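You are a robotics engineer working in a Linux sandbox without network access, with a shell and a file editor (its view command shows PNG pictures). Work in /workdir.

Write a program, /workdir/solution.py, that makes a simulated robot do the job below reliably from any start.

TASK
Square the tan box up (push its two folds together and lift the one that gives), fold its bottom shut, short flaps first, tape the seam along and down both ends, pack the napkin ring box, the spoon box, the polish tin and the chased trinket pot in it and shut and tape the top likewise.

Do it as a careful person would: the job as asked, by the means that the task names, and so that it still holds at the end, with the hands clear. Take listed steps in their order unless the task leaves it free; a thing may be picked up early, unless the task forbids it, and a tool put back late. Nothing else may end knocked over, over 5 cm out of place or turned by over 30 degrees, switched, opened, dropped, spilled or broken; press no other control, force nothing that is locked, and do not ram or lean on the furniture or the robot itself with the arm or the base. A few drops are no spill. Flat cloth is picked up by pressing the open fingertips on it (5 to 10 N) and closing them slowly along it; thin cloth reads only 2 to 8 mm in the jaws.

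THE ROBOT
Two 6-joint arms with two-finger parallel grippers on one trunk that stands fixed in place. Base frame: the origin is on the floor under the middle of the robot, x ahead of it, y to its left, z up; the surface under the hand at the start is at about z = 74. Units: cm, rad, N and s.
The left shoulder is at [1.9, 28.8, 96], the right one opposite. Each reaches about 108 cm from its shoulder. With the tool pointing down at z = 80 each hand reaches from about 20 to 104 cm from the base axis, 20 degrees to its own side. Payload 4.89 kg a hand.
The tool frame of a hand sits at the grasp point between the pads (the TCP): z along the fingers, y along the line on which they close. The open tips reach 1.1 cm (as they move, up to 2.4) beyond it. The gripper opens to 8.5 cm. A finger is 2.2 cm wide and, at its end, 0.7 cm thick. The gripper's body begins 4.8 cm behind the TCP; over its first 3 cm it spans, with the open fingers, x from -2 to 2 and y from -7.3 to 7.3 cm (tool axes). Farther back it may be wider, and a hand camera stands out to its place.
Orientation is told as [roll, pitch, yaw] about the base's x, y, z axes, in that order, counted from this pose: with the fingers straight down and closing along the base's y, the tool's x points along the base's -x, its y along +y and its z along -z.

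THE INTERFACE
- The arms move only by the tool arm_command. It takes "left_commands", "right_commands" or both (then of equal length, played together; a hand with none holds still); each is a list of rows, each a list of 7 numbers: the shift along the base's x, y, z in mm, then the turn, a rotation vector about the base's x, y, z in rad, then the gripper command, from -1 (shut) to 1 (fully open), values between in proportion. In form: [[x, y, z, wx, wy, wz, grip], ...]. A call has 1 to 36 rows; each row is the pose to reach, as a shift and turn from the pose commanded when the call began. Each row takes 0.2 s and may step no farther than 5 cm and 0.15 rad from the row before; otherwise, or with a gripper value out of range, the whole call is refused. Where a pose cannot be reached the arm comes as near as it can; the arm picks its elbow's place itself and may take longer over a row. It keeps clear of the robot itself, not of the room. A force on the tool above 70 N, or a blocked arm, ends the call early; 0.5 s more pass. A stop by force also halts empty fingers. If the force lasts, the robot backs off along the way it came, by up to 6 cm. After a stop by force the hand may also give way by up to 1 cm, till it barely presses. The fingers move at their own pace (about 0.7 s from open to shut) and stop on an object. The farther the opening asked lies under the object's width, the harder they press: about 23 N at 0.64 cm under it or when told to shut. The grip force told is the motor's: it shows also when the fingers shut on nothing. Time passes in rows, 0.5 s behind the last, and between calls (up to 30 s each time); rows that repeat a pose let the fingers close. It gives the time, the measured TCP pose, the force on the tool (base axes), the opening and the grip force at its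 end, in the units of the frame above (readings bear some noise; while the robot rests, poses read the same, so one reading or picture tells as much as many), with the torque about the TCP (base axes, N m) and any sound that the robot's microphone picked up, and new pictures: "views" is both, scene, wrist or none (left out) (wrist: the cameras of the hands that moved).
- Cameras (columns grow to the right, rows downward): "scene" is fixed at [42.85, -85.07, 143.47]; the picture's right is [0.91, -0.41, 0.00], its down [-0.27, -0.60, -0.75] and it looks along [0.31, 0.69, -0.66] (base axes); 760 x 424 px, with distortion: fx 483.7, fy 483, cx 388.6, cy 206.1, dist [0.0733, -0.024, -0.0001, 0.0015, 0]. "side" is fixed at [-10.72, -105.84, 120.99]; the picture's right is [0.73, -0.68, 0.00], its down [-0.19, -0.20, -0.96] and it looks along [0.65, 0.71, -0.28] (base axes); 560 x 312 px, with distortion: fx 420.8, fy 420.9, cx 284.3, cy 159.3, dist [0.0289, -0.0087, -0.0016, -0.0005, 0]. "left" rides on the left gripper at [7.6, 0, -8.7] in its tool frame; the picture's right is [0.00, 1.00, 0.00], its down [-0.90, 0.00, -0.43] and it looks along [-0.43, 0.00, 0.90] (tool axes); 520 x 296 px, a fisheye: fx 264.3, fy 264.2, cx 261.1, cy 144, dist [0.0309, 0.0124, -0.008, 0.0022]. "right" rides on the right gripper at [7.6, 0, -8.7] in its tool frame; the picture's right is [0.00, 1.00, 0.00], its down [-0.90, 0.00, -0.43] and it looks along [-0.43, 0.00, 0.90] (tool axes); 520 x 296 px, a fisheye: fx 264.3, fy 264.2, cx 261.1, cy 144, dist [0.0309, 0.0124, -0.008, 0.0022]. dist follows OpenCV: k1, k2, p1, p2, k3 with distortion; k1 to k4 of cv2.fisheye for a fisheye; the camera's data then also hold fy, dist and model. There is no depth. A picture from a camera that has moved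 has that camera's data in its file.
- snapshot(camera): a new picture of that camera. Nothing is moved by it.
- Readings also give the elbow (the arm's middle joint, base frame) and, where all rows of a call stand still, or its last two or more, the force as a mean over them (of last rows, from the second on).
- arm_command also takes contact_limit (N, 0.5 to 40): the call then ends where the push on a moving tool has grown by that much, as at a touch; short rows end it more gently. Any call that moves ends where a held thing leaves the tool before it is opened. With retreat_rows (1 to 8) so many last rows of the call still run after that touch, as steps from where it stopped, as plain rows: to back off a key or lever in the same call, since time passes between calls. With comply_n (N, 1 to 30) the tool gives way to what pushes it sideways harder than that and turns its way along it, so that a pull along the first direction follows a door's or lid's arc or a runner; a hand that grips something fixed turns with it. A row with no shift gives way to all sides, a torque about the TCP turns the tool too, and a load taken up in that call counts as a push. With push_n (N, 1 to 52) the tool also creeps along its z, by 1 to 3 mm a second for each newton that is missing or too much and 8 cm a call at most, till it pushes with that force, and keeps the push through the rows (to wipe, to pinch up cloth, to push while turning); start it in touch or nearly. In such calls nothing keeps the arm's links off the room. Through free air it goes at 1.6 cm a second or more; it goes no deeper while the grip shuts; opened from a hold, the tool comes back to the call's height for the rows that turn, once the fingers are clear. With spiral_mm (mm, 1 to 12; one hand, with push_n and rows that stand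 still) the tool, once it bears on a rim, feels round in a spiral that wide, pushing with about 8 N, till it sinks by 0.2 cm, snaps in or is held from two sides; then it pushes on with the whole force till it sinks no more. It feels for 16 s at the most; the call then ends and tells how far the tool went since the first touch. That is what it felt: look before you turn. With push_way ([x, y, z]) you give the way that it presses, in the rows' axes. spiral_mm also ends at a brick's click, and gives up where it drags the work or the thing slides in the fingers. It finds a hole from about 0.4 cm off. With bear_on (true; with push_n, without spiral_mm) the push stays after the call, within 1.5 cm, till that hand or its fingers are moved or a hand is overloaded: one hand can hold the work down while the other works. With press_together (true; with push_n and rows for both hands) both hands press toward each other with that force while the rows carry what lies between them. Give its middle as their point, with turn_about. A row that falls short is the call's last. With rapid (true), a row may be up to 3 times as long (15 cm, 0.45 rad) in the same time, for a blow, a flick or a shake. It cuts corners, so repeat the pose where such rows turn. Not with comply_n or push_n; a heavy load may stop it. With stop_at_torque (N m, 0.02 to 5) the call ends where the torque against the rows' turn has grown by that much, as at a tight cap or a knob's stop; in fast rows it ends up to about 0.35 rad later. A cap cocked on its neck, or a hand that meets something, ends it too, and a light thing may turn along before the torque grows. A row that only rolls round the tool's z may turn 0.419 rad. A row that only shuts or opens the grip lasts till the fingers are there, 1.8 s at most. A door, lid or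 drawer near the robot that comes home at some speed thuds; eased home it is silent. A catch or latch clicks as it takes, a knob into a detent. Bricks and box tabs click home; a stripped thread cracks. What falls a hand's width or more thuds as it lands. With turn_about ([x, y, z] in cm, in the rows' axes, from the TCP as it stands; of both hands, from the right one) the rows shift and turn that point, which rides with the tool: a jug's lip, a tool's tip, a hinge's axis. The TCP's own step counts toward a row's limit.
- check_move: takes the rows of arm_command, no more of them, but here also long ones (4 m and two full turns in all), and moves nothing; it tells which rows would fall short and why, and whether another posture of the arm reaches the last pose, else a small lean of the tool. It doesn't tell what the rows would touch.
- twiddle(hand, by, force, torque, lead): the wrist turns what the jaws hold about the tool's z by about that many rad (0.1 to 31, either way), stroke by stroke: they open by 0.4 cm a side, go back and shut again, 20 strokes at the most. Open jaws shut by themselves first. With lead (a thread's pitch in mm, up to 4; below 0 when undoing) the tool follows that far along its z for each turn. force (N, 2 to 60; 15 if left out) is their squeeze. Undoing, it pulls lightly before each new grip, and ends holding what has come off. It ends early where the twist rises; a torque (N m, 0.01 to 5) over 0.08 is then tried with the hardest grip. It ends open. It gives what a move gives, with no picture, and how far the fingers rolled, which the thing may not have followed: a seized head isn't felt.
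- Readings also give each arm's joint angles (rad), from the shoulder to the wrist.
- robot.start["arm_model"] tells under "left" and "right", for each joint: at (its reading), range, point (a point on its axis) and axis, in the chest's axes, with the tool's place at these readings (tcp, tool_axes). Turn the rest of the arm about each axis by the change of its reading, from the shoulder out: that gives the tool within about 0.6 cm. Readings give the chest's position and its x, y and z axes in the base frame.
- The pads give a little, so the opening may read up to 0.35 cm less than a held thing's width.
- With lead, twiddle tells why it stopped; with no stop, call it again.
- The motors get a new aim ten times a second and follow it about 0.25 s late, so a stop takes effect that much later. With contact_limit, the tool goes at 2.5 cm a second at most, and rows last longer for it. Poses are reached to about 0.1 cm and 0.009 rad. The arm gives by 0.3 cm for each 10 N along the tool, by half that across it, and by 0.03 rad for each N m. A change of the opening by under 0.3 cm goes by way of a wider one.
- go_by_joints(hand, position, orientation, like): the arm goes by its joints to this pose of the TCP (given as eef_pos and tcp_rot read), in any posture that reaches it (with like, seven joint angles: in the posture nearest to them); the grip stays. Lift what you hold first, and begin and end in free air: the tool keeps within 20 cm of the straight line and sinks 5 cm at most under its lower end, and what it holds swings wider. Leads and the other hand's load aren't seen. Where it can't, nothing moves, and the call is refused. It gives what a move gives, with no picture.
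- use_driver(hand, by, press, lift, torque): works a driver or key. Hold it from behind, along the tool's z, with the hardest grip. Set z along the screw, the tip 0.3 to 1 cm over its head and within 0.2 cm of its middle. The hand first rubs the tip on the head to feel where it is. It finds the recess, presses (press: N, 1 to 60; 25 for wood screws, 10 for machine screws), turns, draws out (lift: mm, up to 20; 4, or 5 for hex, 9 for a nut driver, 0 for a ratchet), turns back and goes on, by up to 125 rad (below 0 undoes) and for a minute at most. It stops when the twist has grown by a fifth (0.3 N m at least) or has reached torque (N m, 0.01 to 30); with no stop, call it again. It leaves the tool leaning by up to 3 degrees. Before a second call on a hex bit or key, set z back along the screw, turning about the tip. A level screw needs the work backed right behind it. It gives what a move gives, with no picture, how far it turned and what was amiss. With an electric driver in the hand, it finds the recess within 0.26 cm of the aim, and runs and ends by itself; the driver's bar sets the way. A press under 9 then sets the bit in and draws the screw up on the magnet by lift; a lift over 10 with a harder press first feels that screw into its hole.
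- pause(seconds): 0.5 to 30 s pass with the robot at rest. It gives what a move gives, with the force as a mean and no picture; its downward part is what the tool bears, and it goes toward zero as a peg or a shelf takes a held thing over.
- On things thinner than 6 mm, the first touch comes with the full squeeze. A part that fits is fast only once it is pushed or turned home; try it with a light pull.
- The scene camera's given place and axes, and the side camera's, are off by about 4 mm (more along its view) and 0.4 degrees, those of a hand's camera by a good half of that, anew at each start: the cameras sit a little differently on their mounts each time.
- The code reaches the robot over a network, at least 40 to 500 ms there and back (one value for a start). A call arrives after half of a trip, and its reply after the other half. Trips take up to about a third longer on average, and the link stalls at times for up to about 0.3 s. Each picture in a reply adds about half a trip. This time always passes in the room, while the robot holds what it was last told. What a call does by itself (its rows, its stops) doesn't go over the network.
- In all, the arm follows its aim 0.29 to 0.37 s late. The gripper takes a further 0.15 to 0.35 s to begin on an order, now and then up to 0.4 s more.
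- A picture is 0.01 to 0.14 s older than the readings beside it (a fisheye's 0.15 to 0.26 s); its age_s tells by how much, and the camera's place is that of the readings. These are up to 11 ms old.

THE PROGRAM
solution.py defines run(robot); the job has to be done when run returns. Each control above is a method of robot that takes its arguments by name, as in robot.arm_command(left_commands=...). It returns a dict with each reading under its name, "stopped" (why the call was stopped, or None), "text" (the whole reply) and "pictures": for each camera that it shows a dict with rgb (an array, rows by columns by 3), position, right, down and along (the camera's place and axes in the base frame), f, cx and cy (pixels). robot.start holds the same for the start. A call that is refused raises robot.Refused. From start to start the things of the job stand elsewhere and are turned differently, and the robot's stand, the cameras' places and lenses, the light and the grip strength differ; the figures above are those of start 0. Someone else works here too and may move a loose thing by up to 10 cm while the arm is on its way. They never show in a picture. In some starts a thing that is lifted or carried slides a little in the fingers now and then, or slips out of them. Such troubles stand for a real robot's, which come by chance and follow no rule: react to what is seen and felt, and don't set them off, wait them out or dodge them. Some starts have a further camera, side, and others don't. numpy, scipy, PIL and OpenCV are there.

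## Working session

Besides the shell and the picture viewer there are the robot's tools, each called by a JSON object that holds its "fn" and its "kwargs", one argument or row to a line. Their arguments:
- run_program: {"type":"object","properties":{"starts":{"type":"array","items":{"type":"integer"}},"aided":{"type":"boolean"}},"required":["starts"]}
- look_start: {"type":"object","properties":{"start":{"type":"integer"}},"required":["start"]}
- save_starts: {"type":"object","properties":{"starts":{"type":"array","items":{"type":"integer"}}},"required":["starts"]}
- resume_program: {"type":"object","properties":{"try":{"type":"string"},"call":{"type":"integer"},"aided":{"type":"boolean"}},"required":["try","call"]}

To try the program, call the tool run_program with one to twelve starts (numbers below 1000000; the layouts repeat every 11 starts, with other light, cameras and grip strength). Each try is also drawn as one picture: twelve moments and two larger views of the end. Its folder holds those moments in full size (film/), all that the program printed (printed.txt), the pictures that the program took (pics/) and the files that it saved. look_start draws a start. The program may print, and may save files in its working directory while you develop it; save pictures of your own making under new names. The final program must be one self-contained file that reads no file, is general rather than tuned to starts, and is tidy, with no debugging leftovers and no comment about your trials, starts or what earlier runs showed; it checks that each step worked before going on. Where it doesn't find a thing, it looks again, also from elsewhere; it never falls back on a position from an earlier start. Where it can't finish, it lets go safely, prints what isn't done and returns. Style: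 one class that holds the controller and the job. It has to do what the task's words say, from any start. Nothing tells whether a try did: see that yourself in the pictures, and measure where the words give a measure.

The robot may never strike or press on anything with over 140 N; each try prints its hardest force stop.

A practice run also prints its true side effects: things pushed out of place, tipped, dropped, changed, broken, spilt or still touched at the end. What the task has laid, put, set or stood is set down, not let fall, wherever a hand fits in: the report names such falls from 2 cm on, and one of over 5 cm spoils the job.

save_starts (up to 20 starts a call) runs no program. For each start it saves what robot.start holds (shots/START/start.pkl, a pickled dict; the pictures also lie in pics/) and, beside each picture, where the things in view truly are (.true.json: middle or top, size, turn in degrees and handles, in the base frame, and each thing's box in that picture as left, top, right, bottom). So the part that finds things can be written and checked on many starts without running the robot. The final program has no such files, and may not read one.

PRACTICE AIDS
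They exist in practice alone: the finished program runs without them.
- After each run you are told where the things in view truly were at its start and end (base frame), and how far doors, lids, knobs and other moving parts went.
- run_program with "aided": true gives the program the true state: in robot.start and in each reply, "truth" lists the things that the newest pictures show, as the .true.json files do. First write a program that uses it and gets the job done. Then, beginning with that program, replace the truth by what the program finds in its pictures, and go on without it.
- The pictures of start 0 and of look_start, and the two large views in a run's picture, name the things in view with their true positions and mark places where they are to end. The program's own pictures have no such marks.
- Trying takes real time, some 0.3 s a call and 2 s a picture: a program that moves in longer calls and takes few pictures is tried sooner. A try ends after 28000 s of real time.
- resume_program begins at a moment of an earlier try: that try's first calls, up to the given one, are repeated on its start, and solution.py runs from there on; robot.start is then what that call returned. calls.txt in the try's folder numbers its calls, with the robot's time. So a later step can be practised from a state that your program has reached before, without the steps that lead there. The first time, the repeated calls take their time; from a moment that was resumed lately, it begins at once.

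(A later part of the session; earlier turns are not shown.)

```bash
cd /workdir && sed -n 1,480p src/b_job.py
```

```text
class Packer:
    """Drives both arms through the job. A step that goes wrong raises RuntimeError and is tried again."""

    def __init__(self, robot):
        self.robot = robot
        self.reading = robot.start
        self.aim = {hand: self.measured(hand) for hand in SIDE}
        self.held = {}
        self.heard = ""
        self.wood = {}
        self.place = {}
        self.shape = {}
        self.table = np.ones(GRID.shape[:2], np.uint8)
        self.bench = None
        self.rim = None
        self.gun_home = None
        self.grip = GUN_GRIP
        self.item_grip = None
        self.packed = []
        self.lost = set()
        self.troubles = 0

    # Moving

    def measured(self, hand):
        axes = Rotation.from_euler("xyz", self.reading[hand + "_tcp_rot"]).as_matrix() @ DOWN
        return Pose(np.array(self.reading[hand + "_eef_pos"], float), axes, self.reading[hand + "_finger_gap"])

    def force(self, hand):
        return np.array(self.reading.get(hand + "_mean force", self.reading[hand + "_wrist_force"]), float)

    def settle(self, *hands):
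        """Takes the measured poses as the commanded ones."""
        for hand in hands:
            self.aim[hand] = self.measured(hand)._replace(gap=self.aim[hand].gap)

    def rows(self, ways, step, spin):
        """Cuts ways, each a pose for one or both hands, into rows of at most step cm and spin degrees."""
        now = {hand: self.aim[hand] for hand in SIDE if any(hand in way for way in ways)}
        rows = []
        for way in ways:
            goal = {**now, **way}
            sweeps = {hand: sweep(hand, now[hand], goal[hand]) for hand in now}
            count = max(max(np.linalg.norm(goal[hand].at - now[hand].at) / step, sweeps[hand][1] / spin) for hand in now)
            for part in np.linspace(0, 1, int(count) + 2)[1:]:
                rows.append({hand: sweeps[hand][0](part) for hand in now})
            now = goal
        return rows

    def command(self, hand, pose):
        aim = self.aim[hand]
        rotation = Rotation.from_matrix(pose.axes @ aim.axes.T).as_rotvec()
        return [float(value) for value in (*(pose.at - aim.at) * 10, *rotation, min(2 * pose.gap / OPEN - 1, 1))]

    def move(self, *ways, step=4.5, spin=8.0, hold=0, touch=None):
        """Takes the hands through the ways. With touch (N) it ends at a contact, and then returns True."""
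        rows = self.rows(ways, step, spin)
        rows += rows[-1:] * hold
        while rows:
            batch = rows[:36]
            call = {hand + "_commands": [self.command(hand, row[hand]) for row in batch] for hand in batch[0]}
            self.reading = self.robot.arm_command(**call, **({"contact_limit": touch} if touch else {}))
            self.aim.update(batch[-1])
            text, stopped = self.reading["text"], self.reading["stopped"]
            self.heard += " ".join(re.findall(r"heard:.*", text))
            if not stopped and "short by" not in text:
                rows = rows[len(batch):]
                continue
            self.settle(*SIDE)
            if not stopped:
                raise RuntimeError("a pose is out of reach")
            if "as much as was asked" in stopped:
                return True
            if "held thing left" not in stopped:
                raise RuntimeError("a hand ran into something")
            self.check_hold()
            rows = self.rows(rows[int(re.search(r"row (\d+)", stopped).group(1)) - 1:], step, spin)
        return False

    def check_hold(self):
        for hand, name in list(self.held.items()):
            if self.measured(hand).gap < 1.5:
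                self.lost.add(self.held.pop(hand))
                raise RuntimeError(f"the {name} slipped out of the fingers")

    def ceiling(self):
        """A height of the TCP at which the hands pass over everything that they work on."""
        return max(part[:, 2].max() for part in self.shape.get(BOX, [Z[None] * TABLE])) + 9

    def lifted(self, way):
        """The way, taken up to the ceiling."""
        return {hand: within_reach(hand, shifted(pose, Z * max(self.ceiling() - pose.at[2], 0))) for hand, pose in way.items()}

    def travel(self, way, **options):
        """Takes the hands up, across and down to a way."""
        self.move(self.lifted({hand: self.aim[hand] for hand in way}), self.lifted(way), way, **options)

    def press(self, way, force):
        """Lets the fingertips bear down with about that force from poses in which they just touch."""
        self.move(raised(way, -force * GIVE * 0.8), step=0.5, hold=3)
        self.bear(way, force)

    def bear(self, hands, force):
        for _ in range(5):
            missing = {hand: force - self.force(hand)[2] for hand in hands}
            if max(map(abs, missing.values())) < force / 4:
                return
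            self.move({hand: shifted(self.aim[hand], -Z * np.clip(missing[hand] * GIVE, -0.5, 0.6)) for hand in hands},
                      step=0.5, hold=3)
        if min(self.force(hand)[2] for hand in hands) < force / 3:
            raise RuntimeError("the fingers do not bear on the card")

    # Seeing

    def look(self, *hands):
        self.settle(*hands)
        return [self.view(hand) for hand in hands]

    def view(self, hand):
        picture = self.robot.snapshot(camera=hand)["pictures"][hand]
        rgb, valid = straightened(picture)
        log = np.log(rgb + 3)
        tint = np.dstack([log[..., 0] - log[..., 1], log[..., 2] - log[..., 1], log.mean(axis=2)])
        axes = np.column_stack([picture[key] for key in ("right", "down", "along")])
        view = View(np.array(picture["position"], float), axes, None, tint[..., 2], valid)
        if hand not in self.wood:
            spots = grid_at(0)[40:100:2, 70:250:2]
            seen = sample(view, tint, spots)[sample(view, valid, spots) > 0.99]
            self.wood[hand] = np.median(seen, axis=0)
            for _ in range(4):
                distance = np.linalg.norm((seen - self.wood[hand])[:, :2], axis=1)
                self.wood[hand] = np.median(seen[distance <= np.median(distance)], axis=0)
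        pose = self.measured(hand)
        fingers = outline(view, carried(hand_parts(pose.gap)[:6], pose), 5)
        return view._replace(colours=colour_classes(tint - self.wood[hand]), free=np.uint8(valid > fingers))

    def others(self, *names):
        return [part for name, parts in self.shape.items() if name not in {*names, *self.lost} for part in parts]

    def proofs(self, views, colour, *names):
        """The evidence for a colour, blanked where known things other than the named ones are."""
        return [(view, evidence(view, colour, self.others(*names))) for view in views]

    def note(self, name, place):
        place = self.place[name] = np.array(place, float)
        if name == BOX:
            self.shape[name] = box_shape(place, self.rim) if self.rim else tube_shape(place)
        elif name == GUN:
            self.shape[name] = lying_gun(gun_parts(), place)
        else:
            self.shape[name] = self.standing(leaflet_parts() if name == LEAFLET else item_parts(name), place)

    def inside(self, place):
        """Whether a place is in the box as it stands top up."""
        if self.rim != LOW_RIM:
            return False
        across, along, _ = (point(place) - point(self.place[BOX])) @ turn(Z, self.place[BOX][2])
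        return abs(across) < HALF_WIDE and abs(along) < HALF_LONG

    def standing(self, parts, place):
        return [part + Z * FLOOR * self.inside(place) for part in placed(parts, place)]

    def match(self, name, proofs, shape, guesses, steps, least=0.55):
        """Fits a thing to the evidence and notes its place if it stands out there."""
        place = fit(proofs, shape, guesses, steps)
        found = contrast(proofs, shape(place)) > least
        if found:
            self.note(name, place)
            self.lost.discard(name)
        return found

    def see_gun(self, views):
        """Finds the gun; after a fall it may rest on its roll."""
        hub = blob(self.proofs(views, "orange", GUN), 5, 6, 9)
        fallen = GUN in self.lost or (GUN in self.place and self.place[GUN][3])
        guesses = [[*(hub - lying_gun([GUN_ROLL], [0, 0, yaw, roll])[0][:2]), yaw, roll]
                   for yaw in range(-180, 180, 20) for roll in ((0, ON_ROLL) if fallen else (0,))]
        return self.match(GUN, self.proofs(views, "blue", GUN), partial(self.gun_face, views[0]), guesses, [1, 1, 5, 0])

    def gun_face(self, view, place):
        """The blue parts of the gun that face a camera."""
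        handle, hub, plate = lying_gun(gun_blue() + [GUN_ROLL], place)
        return [handle, hub] if (view.eye - hub[0]) @ (hub.mean(axis=0) - plate) > 0 else [handle]

    def see_leaflet(self, views):
        proofs = self.proofs(views, "paper", LEAFLET)
        places = [[x, y, 0] for x in range(100, 126, 4) for y in range(-50, 21, 10)]
        best = max(places, key=lambda place: contrast(proofs, placed(leaflet_foot(), place)))
        return self.match(LEAFLET, proofs, lambda place: placed(leaflet_foot(), place), [best], [1.5, 3, 4], 0.4)

    def see_flat_carton(self, views):
        """Finds the flat carton; the slots between its flaps lie nearer to the fold that stays down."""
        proofs = self.proofs(views, "card", BOX)
        middle = blob(proofs, 1, 13, 24)
        guesses = [[*(middle + (turn(Z, yaw) @ Y)[:2] * HALF_WIDE), yaw, FLAT] for yaw in range(-75, 90, 30)]
        if not self.match(BOX, proofs, tube_shape, guesses, [2, 2, 8, 0], 0.8):
            return False

        def slot_depth(place):
            spots = placed([block(np.r_[-12:-6:0.5, 6.5:12.5:0.5], np.arange(-5.5, -2.4, 0.1), (1.1,))], place)[0]
            profiles = [sample(view, view.light, spots.reshape(24, -1, 3)).mean(axis=0) for view in views]
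            return sum(np.median(profile) - profile.min() for profile in profiles)

        x, y, yaw, _ = self.place[BOX]
        turned = [x + 2 * HALF_WIDE * sin(yaw), y - 2 * HALF_WIDE * cos(yaw), yaw % 360 - 180, FLAT]
        self.note(BOX, max([x, y, (yaw + 180) % 360 - 180, FLAT], turned, key=slot_depth))
        return True

    def see_box(self, views):
        """Finds the opened carton again, lying or standing, within a hand's width of where it was."""
        proofs = self.proofs(views, "card", BOX, LEAFLET, *self.packed)
        proofs = [(view, proof * (outline(view, [part for name in self.packed for part in self.shape[name]], 3) == 0))
                  for view, proof in proofs]
        shape = (lambda place: box_shape(place, self.rim)) if self.rim else tube_shape
        known = self.place[BOX]
        rough = fit(proofs, shape, [known], [3, 3, 6] + [0] * (len(known) - 3))
        folds = [0 if fold > 70 else 5 for fold in known[4:]]
        skew = 8 if not self.rim else 3 if self.rim > LOW_RIM and known[6] < 70 else 0
        return self.match(BOX, proofs, shape, [rough], [0.6, 0.6, 2, skew] + folds, 0.75)

    def see_item(self, name, views, in_box=False):
        """Finds an item on the table or in the box."""
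        colour = "gleam" if name == POT and in_box else COLOUR[name]
        proofs = self.proofs(views, colour, name, *([] if colour == "metal" else [BOX]))
        if in_box:
            room = placed([block((-7.3, 7.3), (-10.9, 10.9), (FLOOR, 6 if name == POT else 9))], self.place[BOX])
            proofs = [(view, np.where(outline(view, room), proof, np.float32(-1))) for view, proof in proofs]
        length, _, height = SIZE[name]
        spot = blob(proofs, 0.75 * height, length / 2 - 0.4, length / 2 + 1.5, self.table)
        guesses = [[*spot, yaw] for yaw in ([0] if name in ROUND else [0, 45, 90, 135])]
        return self.match(name, proofs, partial(self.standing, item_face(name)), guesses,
                          [1, 1, 0 if name in ROUND else 12], 0.35 if in_box else 0.55)

    def see_among_others(self, name, views, in_box=False):
        """Finds an item, and its neighbours anew. The pot comes last, as what gleams beside the others."""
        items = [item for item in SIZE if item == name or (item in self.packed) == in_box]
        return {item: self.see_item(item, views, in_box) for item in items}[name]

    def search(self, name, see, ways):
        """Looks from each of the ways in turn until see finds the thing."""
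        for way in ways:
            self.travel(way, hold=2)
            if see(self.look(*way)):
                return
        raise RuntimeError(f"the {name} is not to be seen")

    def overviews(self, *hands):
        """Ways from which the hands see their halves of the table."""
        eyes = {LEFT: [(42, 16, 125), (50, 34, 120), (36, -2, 128)], RIGHT: [(42, -42, 125), (50, -58, 120), (36, -46, 128)]}
        return [{hand: lookout(eyes[hand][index], 0, 18) for hand in hands} for index in range(3)]

    def box_views(self):
        """Ways from which both hands see the box obliquely."""
        middle = point(self.place[BOX], 48)
        return [{hand: lookout(middle - turn(Z, -side * yaw) @ X * distance, -side * yaw, pitch)
                 for hand, side in SIDE.items()} for yaw, distance, pitch in ((55, 33, 26), (40, 38, 29), (70, 30, 22))]

    def find_box(self):
        self.search(BOX, self.see_box, self.box_views())

    def find_gun(self):
        self.search(GUN, self.see_gun, self.overviews(RIGHT))

    def look_into_box(self, name):
        """Whether the left hand sees an item in the box from above."""
        self.travel({LEFT: lookout(point(self.in_box(0, 7), 38), self.place[BOX][2] - 90, -7)}, hold=2)
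        return self.see_among_others(name, self.look(LEFT), True)

    def find_item(self, name):
        if self.rim != LOW_RIM or not self.look_into_box(name):
            ways = self.overviews(LEFT) + [{LEFT: lookout((86, 28, 112), -90, 0)}] + self.overviews(RIGHT)
            self.search(name, partial(self.see_among_others, name), ways)

    def survey(self):
        """Finds the things and the bare table, and picks the place to work at."""
        for way in self.overviews(LEFT, RIGHT):
            self.travel(way, hold=2)
            views = self.look(LEFT, RIGHT)
            if GUN not in self.place:
                self.see_gun(views[1:])
            if BOX not in self.place:
                self.see_flat_carton(views)
            if LEAFLET not in self.place:
                self.see_leaflet(views)
            for name in SIZE:
                if name not in self.place:
                    self.see_item(name, views[:1])
            missing = [name for name in (GUN, BOX, *SIZE) if name not in self.place]
            if not missing:
                break
        else:
            raise RuntimeError(f"the {missing[0]} is not to be seen")
        wood = [np.maximum(view.colours["wood"], outline(view, self.others(BOX), 3)) * view.free for view in views]
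        bare = np.max([sample(view, np.maximum(seen, view.colours["card"] * view.free), grid_at(0))
                       for view, seen in zip(views, wood)], axis=0)
        self.table = np.uint8(cv2.medianBlur(np.uint8(bare * 255), 9) > 127)
        edge = np.median(GRID[self.table[:, 70:250].argmax(axis=0), 0, 0])
        self.gun_home = self.place[GUN]
        beside_gun = max(part[:, 1].max() for part in self.shape[GUN]) + 31
        self.bench = np.array([max(73.0, edge + 13), max(-7.0, beside_gun), 0.0])

    # Handling the items

    def grip_pose(self, name, place, yaw, pitch, roll, shift=0.0):
        """The pose for taking an item, shifted along it, with the fingers a little apart from it."""
        _, width, height = SIZE[name]
        axes = facing(place[2] + yaw, pitch, roll)
        base = self.standing([X * shift], place)[0]
        foot = max(height - 2.3, 0.7) if name != POT else 0.8
        pose = touching(axes, width, base + Z * foot)
        contact = base + Z * (foot + min(height, 3.2 if name == POT else height)) / 2
        pad = pose.at + axes[:, 2] * (contact - pose.at)[2] / axes[2, 2]
        return shifted(pose, contact - pad, width + (1.3 if self.inside(place) else 2))

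    def approach(self, place, pose):
        """The poses that lead to one at an item's place: along the fingers, or upright down the middle of the box."""
        if not self.inside(place):
            return [shifted(pose, -pose.axes[:, 2] * APPROACH * part) for part in (1, 0.6, 0.3, 0)]
        across, along, _ = turn(Z, self.place[BOX][2]).T
        upright = turn(along, np.degrees(np.arctan2(pose.axes[:, 2] @ across, -pose.axes[2, 2]))) @ pose.axes
        middle = Pose(pose.at - across * ((pose.at - point(self.place[BOX])) @ across), upright, pose.gap)
        return [shifted(middle, Z * PLUNGE), shifted(middle, Z * 5.5), shifted(pose, Z * 3.5), pose]

    def obstacles(self, name, place):
        """The solids around an item at a place; in the box, its walls and open flaps are taken as thick."""
        if not self.inside(place):
            return faces(self.others(name))
        walls = [block((HALF_WIDE, 30), (-30, 30), (0, LOW_RIM + FLAP)), block((-30, 30), (HALF_LONG, 30), (0, LOW_RIM + FLAP))]
        return faces(self.others(name, BOX) + placed(walls + [wall * (-1, -1, 1) for wall in walls], self.place[BOX]))

    def follow(self, poses, shut=False, **options):
        """Takes the left hand through some poses."""
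        return self.move(*({LEFT: pose._replace(gap=0) if shut else pose} for pose in poses), **options)

    def choose_grip(self, name, place, solids, packing):
        """The best (yaw, pitch, roll, shift) for an item, or None. To go into the box the hand needs a certain pitch."""
        yaws = range(0, 360, 15) if name in ROUND else (0, 180)
        if packing:
            grips, rooms = product(yaws, [PACKING_PITCH[name]], [0], [0]), [1.0]
        elif self.inside(place):
            lengthwise = [yaw for yaw in yaws if abs(sin(place[2] + yaw - self.place[BOX][2])) > 0.8]
            shifts = [0] if name in ROUND else (0, -2, 2, -3.5, 3.5)
            grips, rooms = product(lengthwise, range(-24, 33, 8), range(-24, 25, 4), shifts), [0.4, 0.0, -0.3]
        else:
            pitches = range(-45, 46, 15) if name in ROUND else range(-50, 41, 5)
            grips, rooms = product(yaws, pitches, (0, -8, 8, -15, 15), [0]), [1.0, 0.2]

        def cost(grip):
            joints = arm_joints(LEFT, paths[grip][-1])
            return np.inf if joints is None else np.abs([*grip[1:], joints[5]]) @ (1, 4, 5, 4)

        paths = {grip: self.approach(place, self.grip_pose(name, place, *grip)) for grip in grips}
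        return next((grip for least, grip in product(rooms, sorted(paths, key=cost))
                     if has_room(LEFT, paths[grip], solids, least)), None)

    def choose_slide(self, name):
        """A pose of the shut fingertips on top of an item, and a shift that takes it toward free room."""
        place = self.place[name]
        solids = self.obstacles(name, place)
        length, width, height = SIZE[name]
        if self.inside(place):
            goal, steps, rooms = self.place[BOX][:2], (2, 3.5, 5), (0.1, -0.4)
            leans = product(self.place[BOX][2] + np.array([-90, 90]), (0, -15, 15, 30), range(-24, 25, 4))
        else:
            goal, steps, rooms = np.array([78, 26]), (4, 8), (0.1,)
            leans = product(range(-180, 180, 30), (0, -10, 10, -25, 25, -50, 50), [0])
        rim = skin(item_parts(name), 2.0)
        shifts = [turn(Z, yaw) @ X * step for yaw in range(0, 360, 15) for step in steps]
        shifts = [shift for shift in shifts if clearance(self.standing([rim], place + shift)[0], solids) > 0.1]
        shifts.sort(key=lambda shift: np.linalg.norm((place + shift)[:2] - goal))
        spine = self.standing([block(np.array([0, -0.45, 0.45]) * (length - width), [0], [height])], place)[0]
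        leans = sorted(leans, key=lambda lean: np.hypot(*lean[1:]))
        for least, shift, lead, spot, lean in product(rooms, shifts[:12:2], (-0.15, 0.1, 0.3),
                                                      spine[:1 if name in ROUND else 3], leans):
            start = touching(facing(*lean), 0, spot + unit(shift) * lead * width)
            if has_room(LEFT, self.approach(place, shifted(start, shift)) + self.approach(place, start), solids, least):
                return start, shift
        raise RuntimeError(f"there is no way to take the {name}")

    def slide(self, name):
        """Slides an item that cannot be gripped, under the shut fingertips."""
        place = self.place[name]
        self.lost.add(name)
        start, shift = self.choose_slide(name)
        entry, *path = self.approach(place, start)
        self.travel({LEFT: entry}, hold=1)
        self.follow([*path[:-1], shifted(start, Z), shifted(start, -Z * 0.8)], step=0.4, spin=3, touch=4)
        if self.aim[LEFT].at[2] < start.at[2] + 6:
            self.bear([LEFT], 6)
            self.follow([shifted(self.aim[LEFT], shift)], step=0.4, touch=15)
            self.note(name, place + shift)
        self.withdraw(place)
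        self.find_item(name)

    def withdraw(self, place):
        """Takes the left hand away from an item's place."""
        self.follow(self.approach(place, shifted(self.aim[LEFT], Z * 0.4))[::-1], step=1, spin=5)

    def pick(self, name, packing):
        """Takes an item with the left hand, after a last look from close by. False if it lies badly for packing."""
        seen_afar = None
        for _ in range(7):
            place = self.place[name]
            grip = self.choose_grip(name, place, self.obstacles(name, place), packing)
            if packing and (grip is None or self.inside(place)):
                return False
            if grip is None:
                self.slide(name)
                continue
            path = self.approach(place, self.grip_pose(name, place, *grip))
            self.travel({LEFT: path[0]}, hold=2)
            if not self.see_item(name, self.look(LEFT), self.inside(place)) and place is not seen_afar:
                self.find_item(name)
                seen_afar = self.place[name]
                continue
            self.place[name][2] = place[2] + (self.place[name][2] - place[2] + 90) % 180 - 90
            pose = self.grip_pose(name, self.place[name], *grip)
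            if np.linalg.norm(pose.at - path[-1].at) > 1.8 or abs(self.place[name][2] - place[2]) > 10:
                continue
            if not self.inside(place):
                path = self.approach(place, pose)
                self.follow(path[1:2])
            if self.follow(path[1:], step=0.5, spin=3, touch=6):
                self.follow([shifted(self.aim[LEFT], Z * 0.3)])
            pose = self.aim[LEFT]
            if pose.at[2] < path[-1].at[2] + (4 if self.inside(place) else 1):
                self.follow([pose._replace(gap=0)], hold=2)
                if 2 < self.measured(LEFT).gap < SIZE[name][1] + 0.6:
                    self.held[LEFT], self.item_grip = name, grip
                    self.follow(path[2::-1] if self.inside(place) else [shifted(pose, Z * 2)], shut=True, step=1, spin=5)
                    return True
                self.follow([pose], hold=1)
            self.withdraw(place)
        raise RuntimeError(f"the fingers miss the {name}")

    def set_down(self, pose):
        """Lowers the item in the left hand until it stands, about at a pose, and lets go of it."""
        self.check_hold()
        self.move({LEFT: shifted(pose, -Z * 1.0, 0)}, step=0.25, touch=3)
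        del self.held[LEFT]
        self.move({LEFT: self.aim[LEFT]._replace(gap=self.measured(LEFT).gap + 1.0)}, hold=2)

    def drag_path(self):
        """Places of the flat carton on its way to the bench, turning when that keeps it clearest."""
        start = self.place[BOX]
        ends = [place[:2] - (turn(Z, place[2]) @ Y)[:2] * HALF_WIDE for place in (start, self.bench)]

        def path(lag):
            places = []
            for part in np.linspace(0, 1, 13):
                yaw = start[2] * (1 - part ** lag)
                middle = ends[0] + (ends[1] - ends[0]) * part
                places.append([*(middle + (turn(Z, yaw) @ Y)[:2] * HALF_WIDE), yaw, FLAT])
            return places

        solids = faces(self.others(BOX, *SIZE))
        rim = skin([block((-HALF_TUBE, HALF_TUBE), (-26, 11), (0.2, 0.8))], 1.5)
        return max(map(path, (1, 2, 4, 0.6)),
                   key=lambda places: min(2, clearance(np.vstack([placed([rim], p)[0] for p in places[1:]]), solids)))

    def work_zone(self):
        """The solids that the items have to keep out of, and those that will be in the way of packing."""
        zone = placed([block((-15, 15), (-30, 18), (0, 5))], self.bench)
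        if not self.rim:
            zone += [np.vstack(tube_shape(place)) for place in self.drag_path()]
        return faces(zone), faces(placed([block((-9, 9), (-12.5, 12.5), (0, LOW_RIM + FLAP))], self.bench))

    def lies_well(self, name, place, zone, box):
        """Whether an item at a place is out of the way and can be taken from there into the box."""
        points = placed([skin(item_parts(name), 2.0)], place)[0]
        return (clearance(points * (1, 1, 0) + Z * (TABLE + 0.5), zone) > 1.5
                and self.choose_grip(name, place, box + faces(self.others(name, BOX)), True) is not None)

    def parking_places(self, name, zone, box):
        """Free places for an item, the best first."""
        free = self.table.copy()
        for part in self.others(name):
            cv2.fillConvexPoly(free, cv2.convexHull(np.int32((part[:, 1::-1] - GRID[0, 0, ::-1]) / CELL)), 0)
```

```bash
cd /workdir && sed -n 480,800p src/b_job.py
```

```text
            cv2.fillConvexPoly(free, cv2.convexHull(np.int32((part[:, 1::-1] - GRID[0, 0, ::-1]) / CELL)), 0)
        room = cv2.distanceTransform(free, cv2.DIST_L2, 5) * CELL
        length, width, _ = SIZE[name]
        now = self.place[name]
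        choices = []
        for x, y, yaw in product(range(62, 94, 2), range(12, 48, 2), [0] if name in ROUND else range(-90, 91, 30)):
            place = np.array([x, y, now[2] + yaw])
            spine = placed([np.outer(np.linspace(-0.5, 0.5, 5), X * (length - width))], place)[0]
            around = room[tuple(np.int32((spine[:, :2] - GRID[0, 0]) / CELL).T)].min() - width / 2
            if around > 2:
                choices.append((np.hypot(*(place - now)[:2]) + abs(yaw) / 15 - 8 * min(around, 4.5), tuple(place)))
        return (np.array(place) for _, place in sorted(choices)
                if self.lies_well(name, np.array(place), zone, box)
                and self.lies_well(name, place + np.array([0.8, -0.8, 0]), zone, box))

    def put_aside(self):
        """Sets the item in the left hand down where it is out of the way and within easy reach."""
        name = self.held[LEFT]
        solids = faces(self.others(name))
        places = (place for place in self.parking_places(name, *self.work_zone())
                  if has_room(LEFT, self.approach(place, self.grip_pose(name, place, *self.item_grip)), solids, 0.8))
        place = next(places, self.place[name])
        pose = self.grip_pose(name, place, *self.item_grip)
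        self.travel({LEFT: shifted(pose, Z * 3, 0)}, step=2.5, hold=1)
        self.set_down(pose)
        self.note(name, place)
        self.withdraw(place)

    def park(self, name):
        self.pick(name, False)
        self.put_aside()

    def clear_bench(self):
        """Parks the items that lie in the carton's way, the leftmost first."""
        zone, box = self.work_zone()
        for _ in range(2 * len(SIZE)):
            astray = [name for name in SIZE if not self.lies_well(name, self.place[name], zone, box)]
            if not astray:
                return
            self.park(max(astray, key=lambda name: self.place[name][1]))
        raise RuntimeError("there is no room for the items")

    # Squaring the carton up

    def find_flat_carton(self):
        self.search(BOX, self.see_flat_carton, self.overviews(LEFT, RIGHT))

    def draw_carton_in(self):
        """Slides the flat carton to the bench under two fingertips, its folds to the left and right."""
        for _ in range(5):
            self.find_flat_carton()
            off = self.place[BOX][:3] - self.bench
            if np.hypot(*off[:2]) < 1.5 and abs(off[2]) < 4:
                return
            self.clear_bench()
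            places = [place for place in self.drag_path() if abs(place[2] - off[2]) < 75]
            ways = [{} for _ in places]
            for hand, side in SIDE.items():
                spot = turn(Z, np.clip(off[2], -35, 35) - off[2]) @ Y * side * 10.5 - Y * HALF_WIDE + Z * 1.1
                for pitch in range(20, 61, 5):
                    axes = facing(-side * 45, pitch) @ turn(Z, -side * 90)
                    poses = [touching(axes, 0, placed([spot], place)[0]) for place in places]
                    if reaches(hand, shifted(poses[0], Z * 8), *poses):
                        break
                for way, pose in zip(ways, poses):
                    way[hand] = pose
            self.travel(raised(ways[0], 1.5))
            self.press(ways[0], 10)
            sunk = {hand: self.aim[hand].at - ways[0][hand].at for hand in SIDE}
            self.move(*({hand: shifted(way[hand], sunk[hand]) for hand in SIDE} for way in ways), step=1.2)
            self.move(raised(self.aim, 3), step=1)
        raise RuntimeError("the carton does not slide into place")

    def wall_pusher(self, angle, squeeze=0.0):
        """The right hand's pose against the rising end wall when that stands at an angle."""
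        if angle <= 90:
            tip = Y * (-10.9 - 15 * cos(angle)) + Z * (0.1 + 15 * sin(angle) - min(1.5, angle / 11.5))
        else:
            tip = Y * (-11.3 - 13.4 * cos(angle)) + Z * (0.3 + 13.4 * sin(angle))
        place = self.place[BOX]
        return Pose(placed([tip + Y * (squeeze - 1.1) + Z * tip_reach(6)], place)[0], facing(place[2] + 90), 6)

    def fold_stop(self, lean):
        """The left hand's pose against the fold that stays on the table."""
        place = self.place[BOX]
        axes = facing(place[2] - 90, lean)
        corner = placed([Y * 11.05 + Z * (0.1 + 2.2 * sin(lean))], place)[0]
        return Pose(corner - axes @ (-1.1, 0, tip_reach(6)), axes, 6)

    def open_carton(self):
        """Pushes the two folds together and lifts the one that gives."""
        for squeeze in (2.6, 3.2, 3.8):
            wide = {LEFT: shifted(self.fold_stop(0), Y * 1.3), RIGHT: self.wall_pusher(0, -1.3)}
            self.travel(raised(wide, 2.5), hold=1)
            self.settle(*SIDE)
            if self.move(wide, step=0.4, touch=8) and max(self.aim[hand].at[2] - wide[hand].at[2] for hand in SIDE) > 0.4:
                self.draw_carton_in()
                continue
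            self.move({LEFT: self.fold_stop(0), RIGHT: self.wall_pusher(0)}, step=0.4)
            self.move({RIGHT: self.wall_pusher(4, squeeze)}, step=0.15, hold=3)
            angles = (5, 6, 7, 9, 12, 15, 20, 30, 40, 50, 60, 70, 83)
            self.move(*({LEFT: self.fold_stop(np.clip((angle - 40) / 2, 0, 22)),
                         RIGHT: self.wall_pusher(angle, squeeze * min(1, 5.5 / angle))} for angle in angles), step=0.6)
            self.move(*({RIGHT: self.wall_pusher(angle)} for angle in (70, 55, 40, 25)), step=1.2)
            self.move({hand: shifted(self.aim[hand], Y * side + Z * 3) for hand, side in SIDE.items()})
            self.note(BOX, [*self.place[BOX][:3], 40])
            self.find_box()
            if self.place[BOX][3] > 25:
                return
            self.draw_carton_in()
        raise RuntimeError("the carton stays flat")

    def square_carton(self):
        """Pins the carton by a flap and bends it past square, so that it springs back to square."""
        for _ in range(3):
            place = self.place[BOX]
            pin = touching(facing(place[2], 42), 0, placed([X * (1.8 - HALF_TUBE) - Y * 2 + Z * CARD], place)[0])
            outside = shifted(pin, Z * 2 - X * 4)
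            first = max(place[3] - 15, 10)
            self.travel({LEFT: outside, RIGHT: self.wall_pusher(first, -1)})
            self.move({LEFT: shifted(pin, Z * 1.0)}, step=1.5)
            self.press({LEFT: pin}, 25)
            self.move(*({RIGHT: self.wall_pusher(angle)} for angle in np.linspace(first, 138, 20)), step=0.8, hold=25)
            self.move(*({RIGHT: self.wall_pusher(angle)} for angle in np.linspace(130, 65, 12)), step=1.5)
            self.move({LEFT: shifted(pin, Z * 1.5)}, {LEFT: outside}, step=1.2)
            self.note(BOX, [*place[:3], 85])
            self.find_box()
            if self.place[BOX][3] > 78:
                return
        raise RuntimeError("the carton does not stay square")

    # Turning the box

    def clamp(self, middle, yaw, pitches, half=11.0):
        """The way in which the open fingertips of both hands bear on the box's end walls."""
        way = {}
        for (hand, side), pitch in zip(SIDE.items(), pitches):
            axes = turn(Z, yaw) @ turn(Y, -pitch) @ facing(-90 * side, 30)
            way[hand] = Pose(middle + turn(Z, yaw) @ Y * side * half - axes @ (-1.1, 0, tip_reach(6)), axes, 6)
        return way

    def carry_box(self, stations):
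        """Clamps the box at the first of some (middle, yaw, pitches), carries it through them and lets go."""
        middle, yaw, pitches = stations[0]
        self.travel(self.clamp(middle + Z * 7, yaw, pitches, 18))
        self.move(self.clamp(middle, yaw, pitches, 13), step=1.8)
        self.move(self.clamp(middle, yaw, pitches), step=0.4, hold=3)
        squeeze = (self.force(LEFT) - self.force(RIGHT)) @ turn(Z, yaw) @ Y / 2
        if not 3 < squeeze < 35:
            self.move(self.clamp(middle, yaw, pitches, 14), step=1)
            raise RuntimeError("the hands do not get hold of the box")
        self.move(*(self.clamp(*station) for station in stations[1:-1]), step=1.5, spin=5)
        self.move(self.clamp(*stations[-1]), step=0.4, hold=1)
        middle, yaw, pitches = stations[-1]
        self.move(self.clamp(middle, yaw, pitches, 12.5), step=0.5)
        self.move(self.clamp(middle + Z * 5, yaw, np.clip(pitches, 0, 40), 17), step=2)

    def tip_box(self, before, after):
        """Turns the box a quarter away from the robot. Before and after give its height below its middle."""
        place = self.place[BOX]
        start, end = point(place, before), point(self.bench, after)
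        if not self.rim:
            start -= turn(Z, place[2]) @ Y * HALF_WIDE * cos(place[3])
        stations = [(start, place[2], (58, 58)), (start + Z * 1.5, place[2], (58, 58))]
        for angle in range(0, 91, 10):
            height = 1.5 + before * cos(angle) + after * sin(angle)
            stations.append((point(self.bench, height), 0, (58 - angle, 58 - angle)))
        self.carry_box(stations + [(end, 0, (-32, -32))])

    def stand_bottom_up(self):
        self.tip_box(HALF_WIDE + CARD / 2, HALF_TUBE)
        self.rim = HIGH_RIM
        self.note(BOX, [*self.bench, 0, 0, 0, 0, 0])
        self.find_box()

    def lay_on_side(self):
        self.tip_box(HALF_TUBE, HALF_WIDE + CARD / 2)
        self.rim = None
        self.note(BOX, [*self.bench, 90])

    def stand_top_up(self):
        self.tip_box(HALF_WIDE + CARD / 2, LOW_RIM / 2)
        self.rim = LOW_RIM
        self.note(BOX, [*self.bench, 0, 0, 0, 0, 0])
        self.find_box()

    def swivel_box(self, offset):
        """Sets the standing box down at an offset (x, y, yaw) from the bench."""
        place, height = self.place[BOX], max(self.rim - WALL / 2, 7.5)
        places = np.linspace(place[:3], self.bench + offset, 7)
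        self.carry_box([(point(each, height + lift), each[2], (0, 30))
                        for each, lift in [(places[0], 0), *product(places, [0.8]), (places[-1], 0)]])
        self.note(BOX, [*places[-1], *place[3:]])
        self.find_box()

    # Folding

    def flap_pusher(self, axes, out, hinge, fold, radius):
        """The pose with shut fingertips on the outside of a flap that is folded in by an angle."""
        normal = out * cos(fold) + Z * sin(fold)
        return touching(axes, 0, hinge + radius * (Z * cos(fold) - out * sin(fold)) + 0.2 * normal, normal)

    def fold_flaps(self, out, offset, height, lean, last):
        """Folds two facing flaps in and lets the creases set; out points to the left hand's flap. False if they jam."""
        middle = point(self.place[BOX], height)

        def way(fold, radius=None):
            radius = radius or np.interp(fold, [0, 90, 135], [5.3, 5.0, 4.5])
            pitch = np.interp(fold, [100, 170], [lean, 0])
            return {hand: self.flap_pusher(facing(-90 * side, pitch), out * side, middle + out * side * offset, fold, radius)
                    for hand, side in SIDE.items()}

        self.travel(way(-25, 11))
        self.move(way(-35, 6.5), step=1.5)
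        if self.move(*map(way, range(-20, 61, 10)), step=0.5, touch=16):
            self.move(way(-10), way(-10, 11), step=1.8)
            return False
        self.move(*map(way, np.linspace(60, last, 10)), step=0.7, hold=35)
        felt = min(np.linalg.norm(self.force(hand)) for hand in SIDE)
        self.move(*map(way, np.linspace(last, 30, 8)), way(20, 11), step=1.8)
        if felt < 1.5:
            raise RuntimeError("a flap was missed")
        return True

    def fold_short_flaps(self, further=0):
        """Bends the short flaps far in, so that they spring back to about level."""
        place = self.place[BOX]
        last = further + (154 if self.rim == HIGH_RIM else 150)
        if not self.fold_flaps(turn(Z, place[2]) @ Y, HALF_LONG, self.rim - 0.45, 20, last):
            raise RuntimeError("the short flaps jam")
        self.note(BOX, [*place[:4], 88, 88, *place[6:]])
        self.find_box()

    def fold_long_flaps(self):
        """Creases the long flaps; they spring back half way and are held down again for the tape."""
        for further in (6, 12, None):
            place = self.place[BOX]
            if self.fold_flaps(turn(Z, place[2]) @ X, HALF_WIDE, self.rim - 0.05, 30, 92):
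                break
            if further is None:
                raise RuntimeError("the long flaps jam on the short ones")
            self.find_box()
            self.fold_short_flaps(further)
        self.note(BOX, [*place[:6], 53, 53])
        self.find_box()
        if min(self.place[BOX][6:]) < 35:
            raise RuntimeError("a long flap still stands up")

    # Taping

    def gun_pose(self, origin, axes):
        """The right hand's pose that puts the gun at an origin with some axes."""
        return Pose(origin + axes @ (self.grip[0], *GUN_GRIP[1:3]), axes @ facing(180, -self.grip[3]), 0)

    def upright_gun(self, roller, lean=0.0):
        """The pose with the gun's roller at a point and its handle above it, leaning along the seam."""
        along = turn(Z, self.place[BOX][2]) @ Y
        ahead, up = -Z * cos(lean) - along * sin(lean), Z * sin(lean) - along * cos(lean)
        axes = np.column_stack([ahead, up, np.cross(ahead, up)])
        return self.gun_pose(roller - axes @ GUN_ROLLER, axes)

    def gun_above(self, pose, height):
        """The pose, raised or lowered so that the gun is at a height over the table."""
        return shifted(pose, Z * (TABLE + height - np.vstack(held_gun(gun_parts(), pose, self.grip))[:, 2].min()))

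    def see_grip(self, steps):
        """Measures where and at what pitch the right hand holds the gun; False if it has slid far."""
        shape = partial(held_gun, gun_blue(), self.measured(RIGHT))
        proofs = [(view, evidence(view, "blue")) for view in self.look(RIGHT)]
        grip = fit(proofs, shape, [self.grip - (slid, 0, 0, 0) for slid in (0, 3, 6)], steps)
        if contrast(proofs, shape(grip)) < 0.6:
            return False
        self.grip = grip
        return np.all(abs(grip - GUN_GRIP) < (2, 1, 1, 20))

    def handle_pose(self):
        """The pose for taking the gun by its handle; None if it does not lie well for that."""
        place, solids = self.place[GUN], faces(self.others(GUN))
        if place[3] or cos(place[2]) < 0.5:
            return None
        spot = lying_gun([GUN_GRIP[:3]], place)[0]
        poses = (Pose(spot, facing(place[2] + 180 + skew, -GUN_GRIP[3]), 4.5) for skew in (0, 4, -4, 8, -8, 12, -12))
        return next((pose for pose in poses if has_room(RIGHT, [pose, shifted(pose, Z * 10)], solids, 0.5)), None)

    def righting_path(self):
        """The right hand's poses in which it takes the gun from above, to free room, round and toward lying flat."""
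        def frame(hub, yaw, roll):
            spot, middle = lying_gun([GUN_GRIP[:3], GUN_ROLL], [0, 0, yaw, roll])
            return spot + point(hub) - point(middle), turn(Z, yaw) @ gun_rest(roll)[0]

        place, free, solids = self.place[GUN], self.bench + (2, -42, 0), faces(self.others(GUN) + self.shape[GUN][1:])
        first = frame(lying_gun([GUN_ROLL], place)[0], *place[2:])
        for pitch, side, last in product(sorted(range(-50, 51, 10), key=abs), (180, 0), (10, -10, 30, -30)):
            frames = [first, *(frame(free, yaw, place[3]) for yaw in np.linspace(place[2], last, 16)),
                      frame(free, last, 0.58 * place[3])]
            path = [Pose(spot, axes @ first[1].T @ facing(place[2] + side, pitch), 5.5) for spot, axes in frames]
            if has_room(RIGHT, [path[0], shifted(path[0], Z * 10)], solids, 0) and reaches(RIGHT, *path):
                return path
        raise RuntimeError("there is no way to take the tape gun")

    def right_gun(self, path):
        """Takes a fallen gun along a righting path, and lets it settle flat."""
        self.lost.add(GUN)
        try:
            self.move(*({RIGHT: shifted(pose, Z * 3.5, 0)} for pose in path), step=2)
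            self.move({RIGHT: path[-1]._replace(gap=0)}, step=0.4, touch=8)
        finally:
            self.let_go_of_gun(-self.aim[RIGHT].axes[:, 2])
        self.find_gun()

    def let_go_of_gun(self, away):
        self.move({RIGHT: self.aim[RIGHT]._replace(gap=5)}, hold=2)
        self.move({RIGHT: within_reach(RIGHT, shifted(self.aim[RIGHT], away * 10))}, step=2.5, hold=2)

    def take_gun(self):
        """Takes the gun by its handle, after a last look from close by. One that lies badly is righted first."""
        def plan():
            pose = self.handle_pose()
            return [pose] if pose else self.righting_path()

        for _ in range(6):
```

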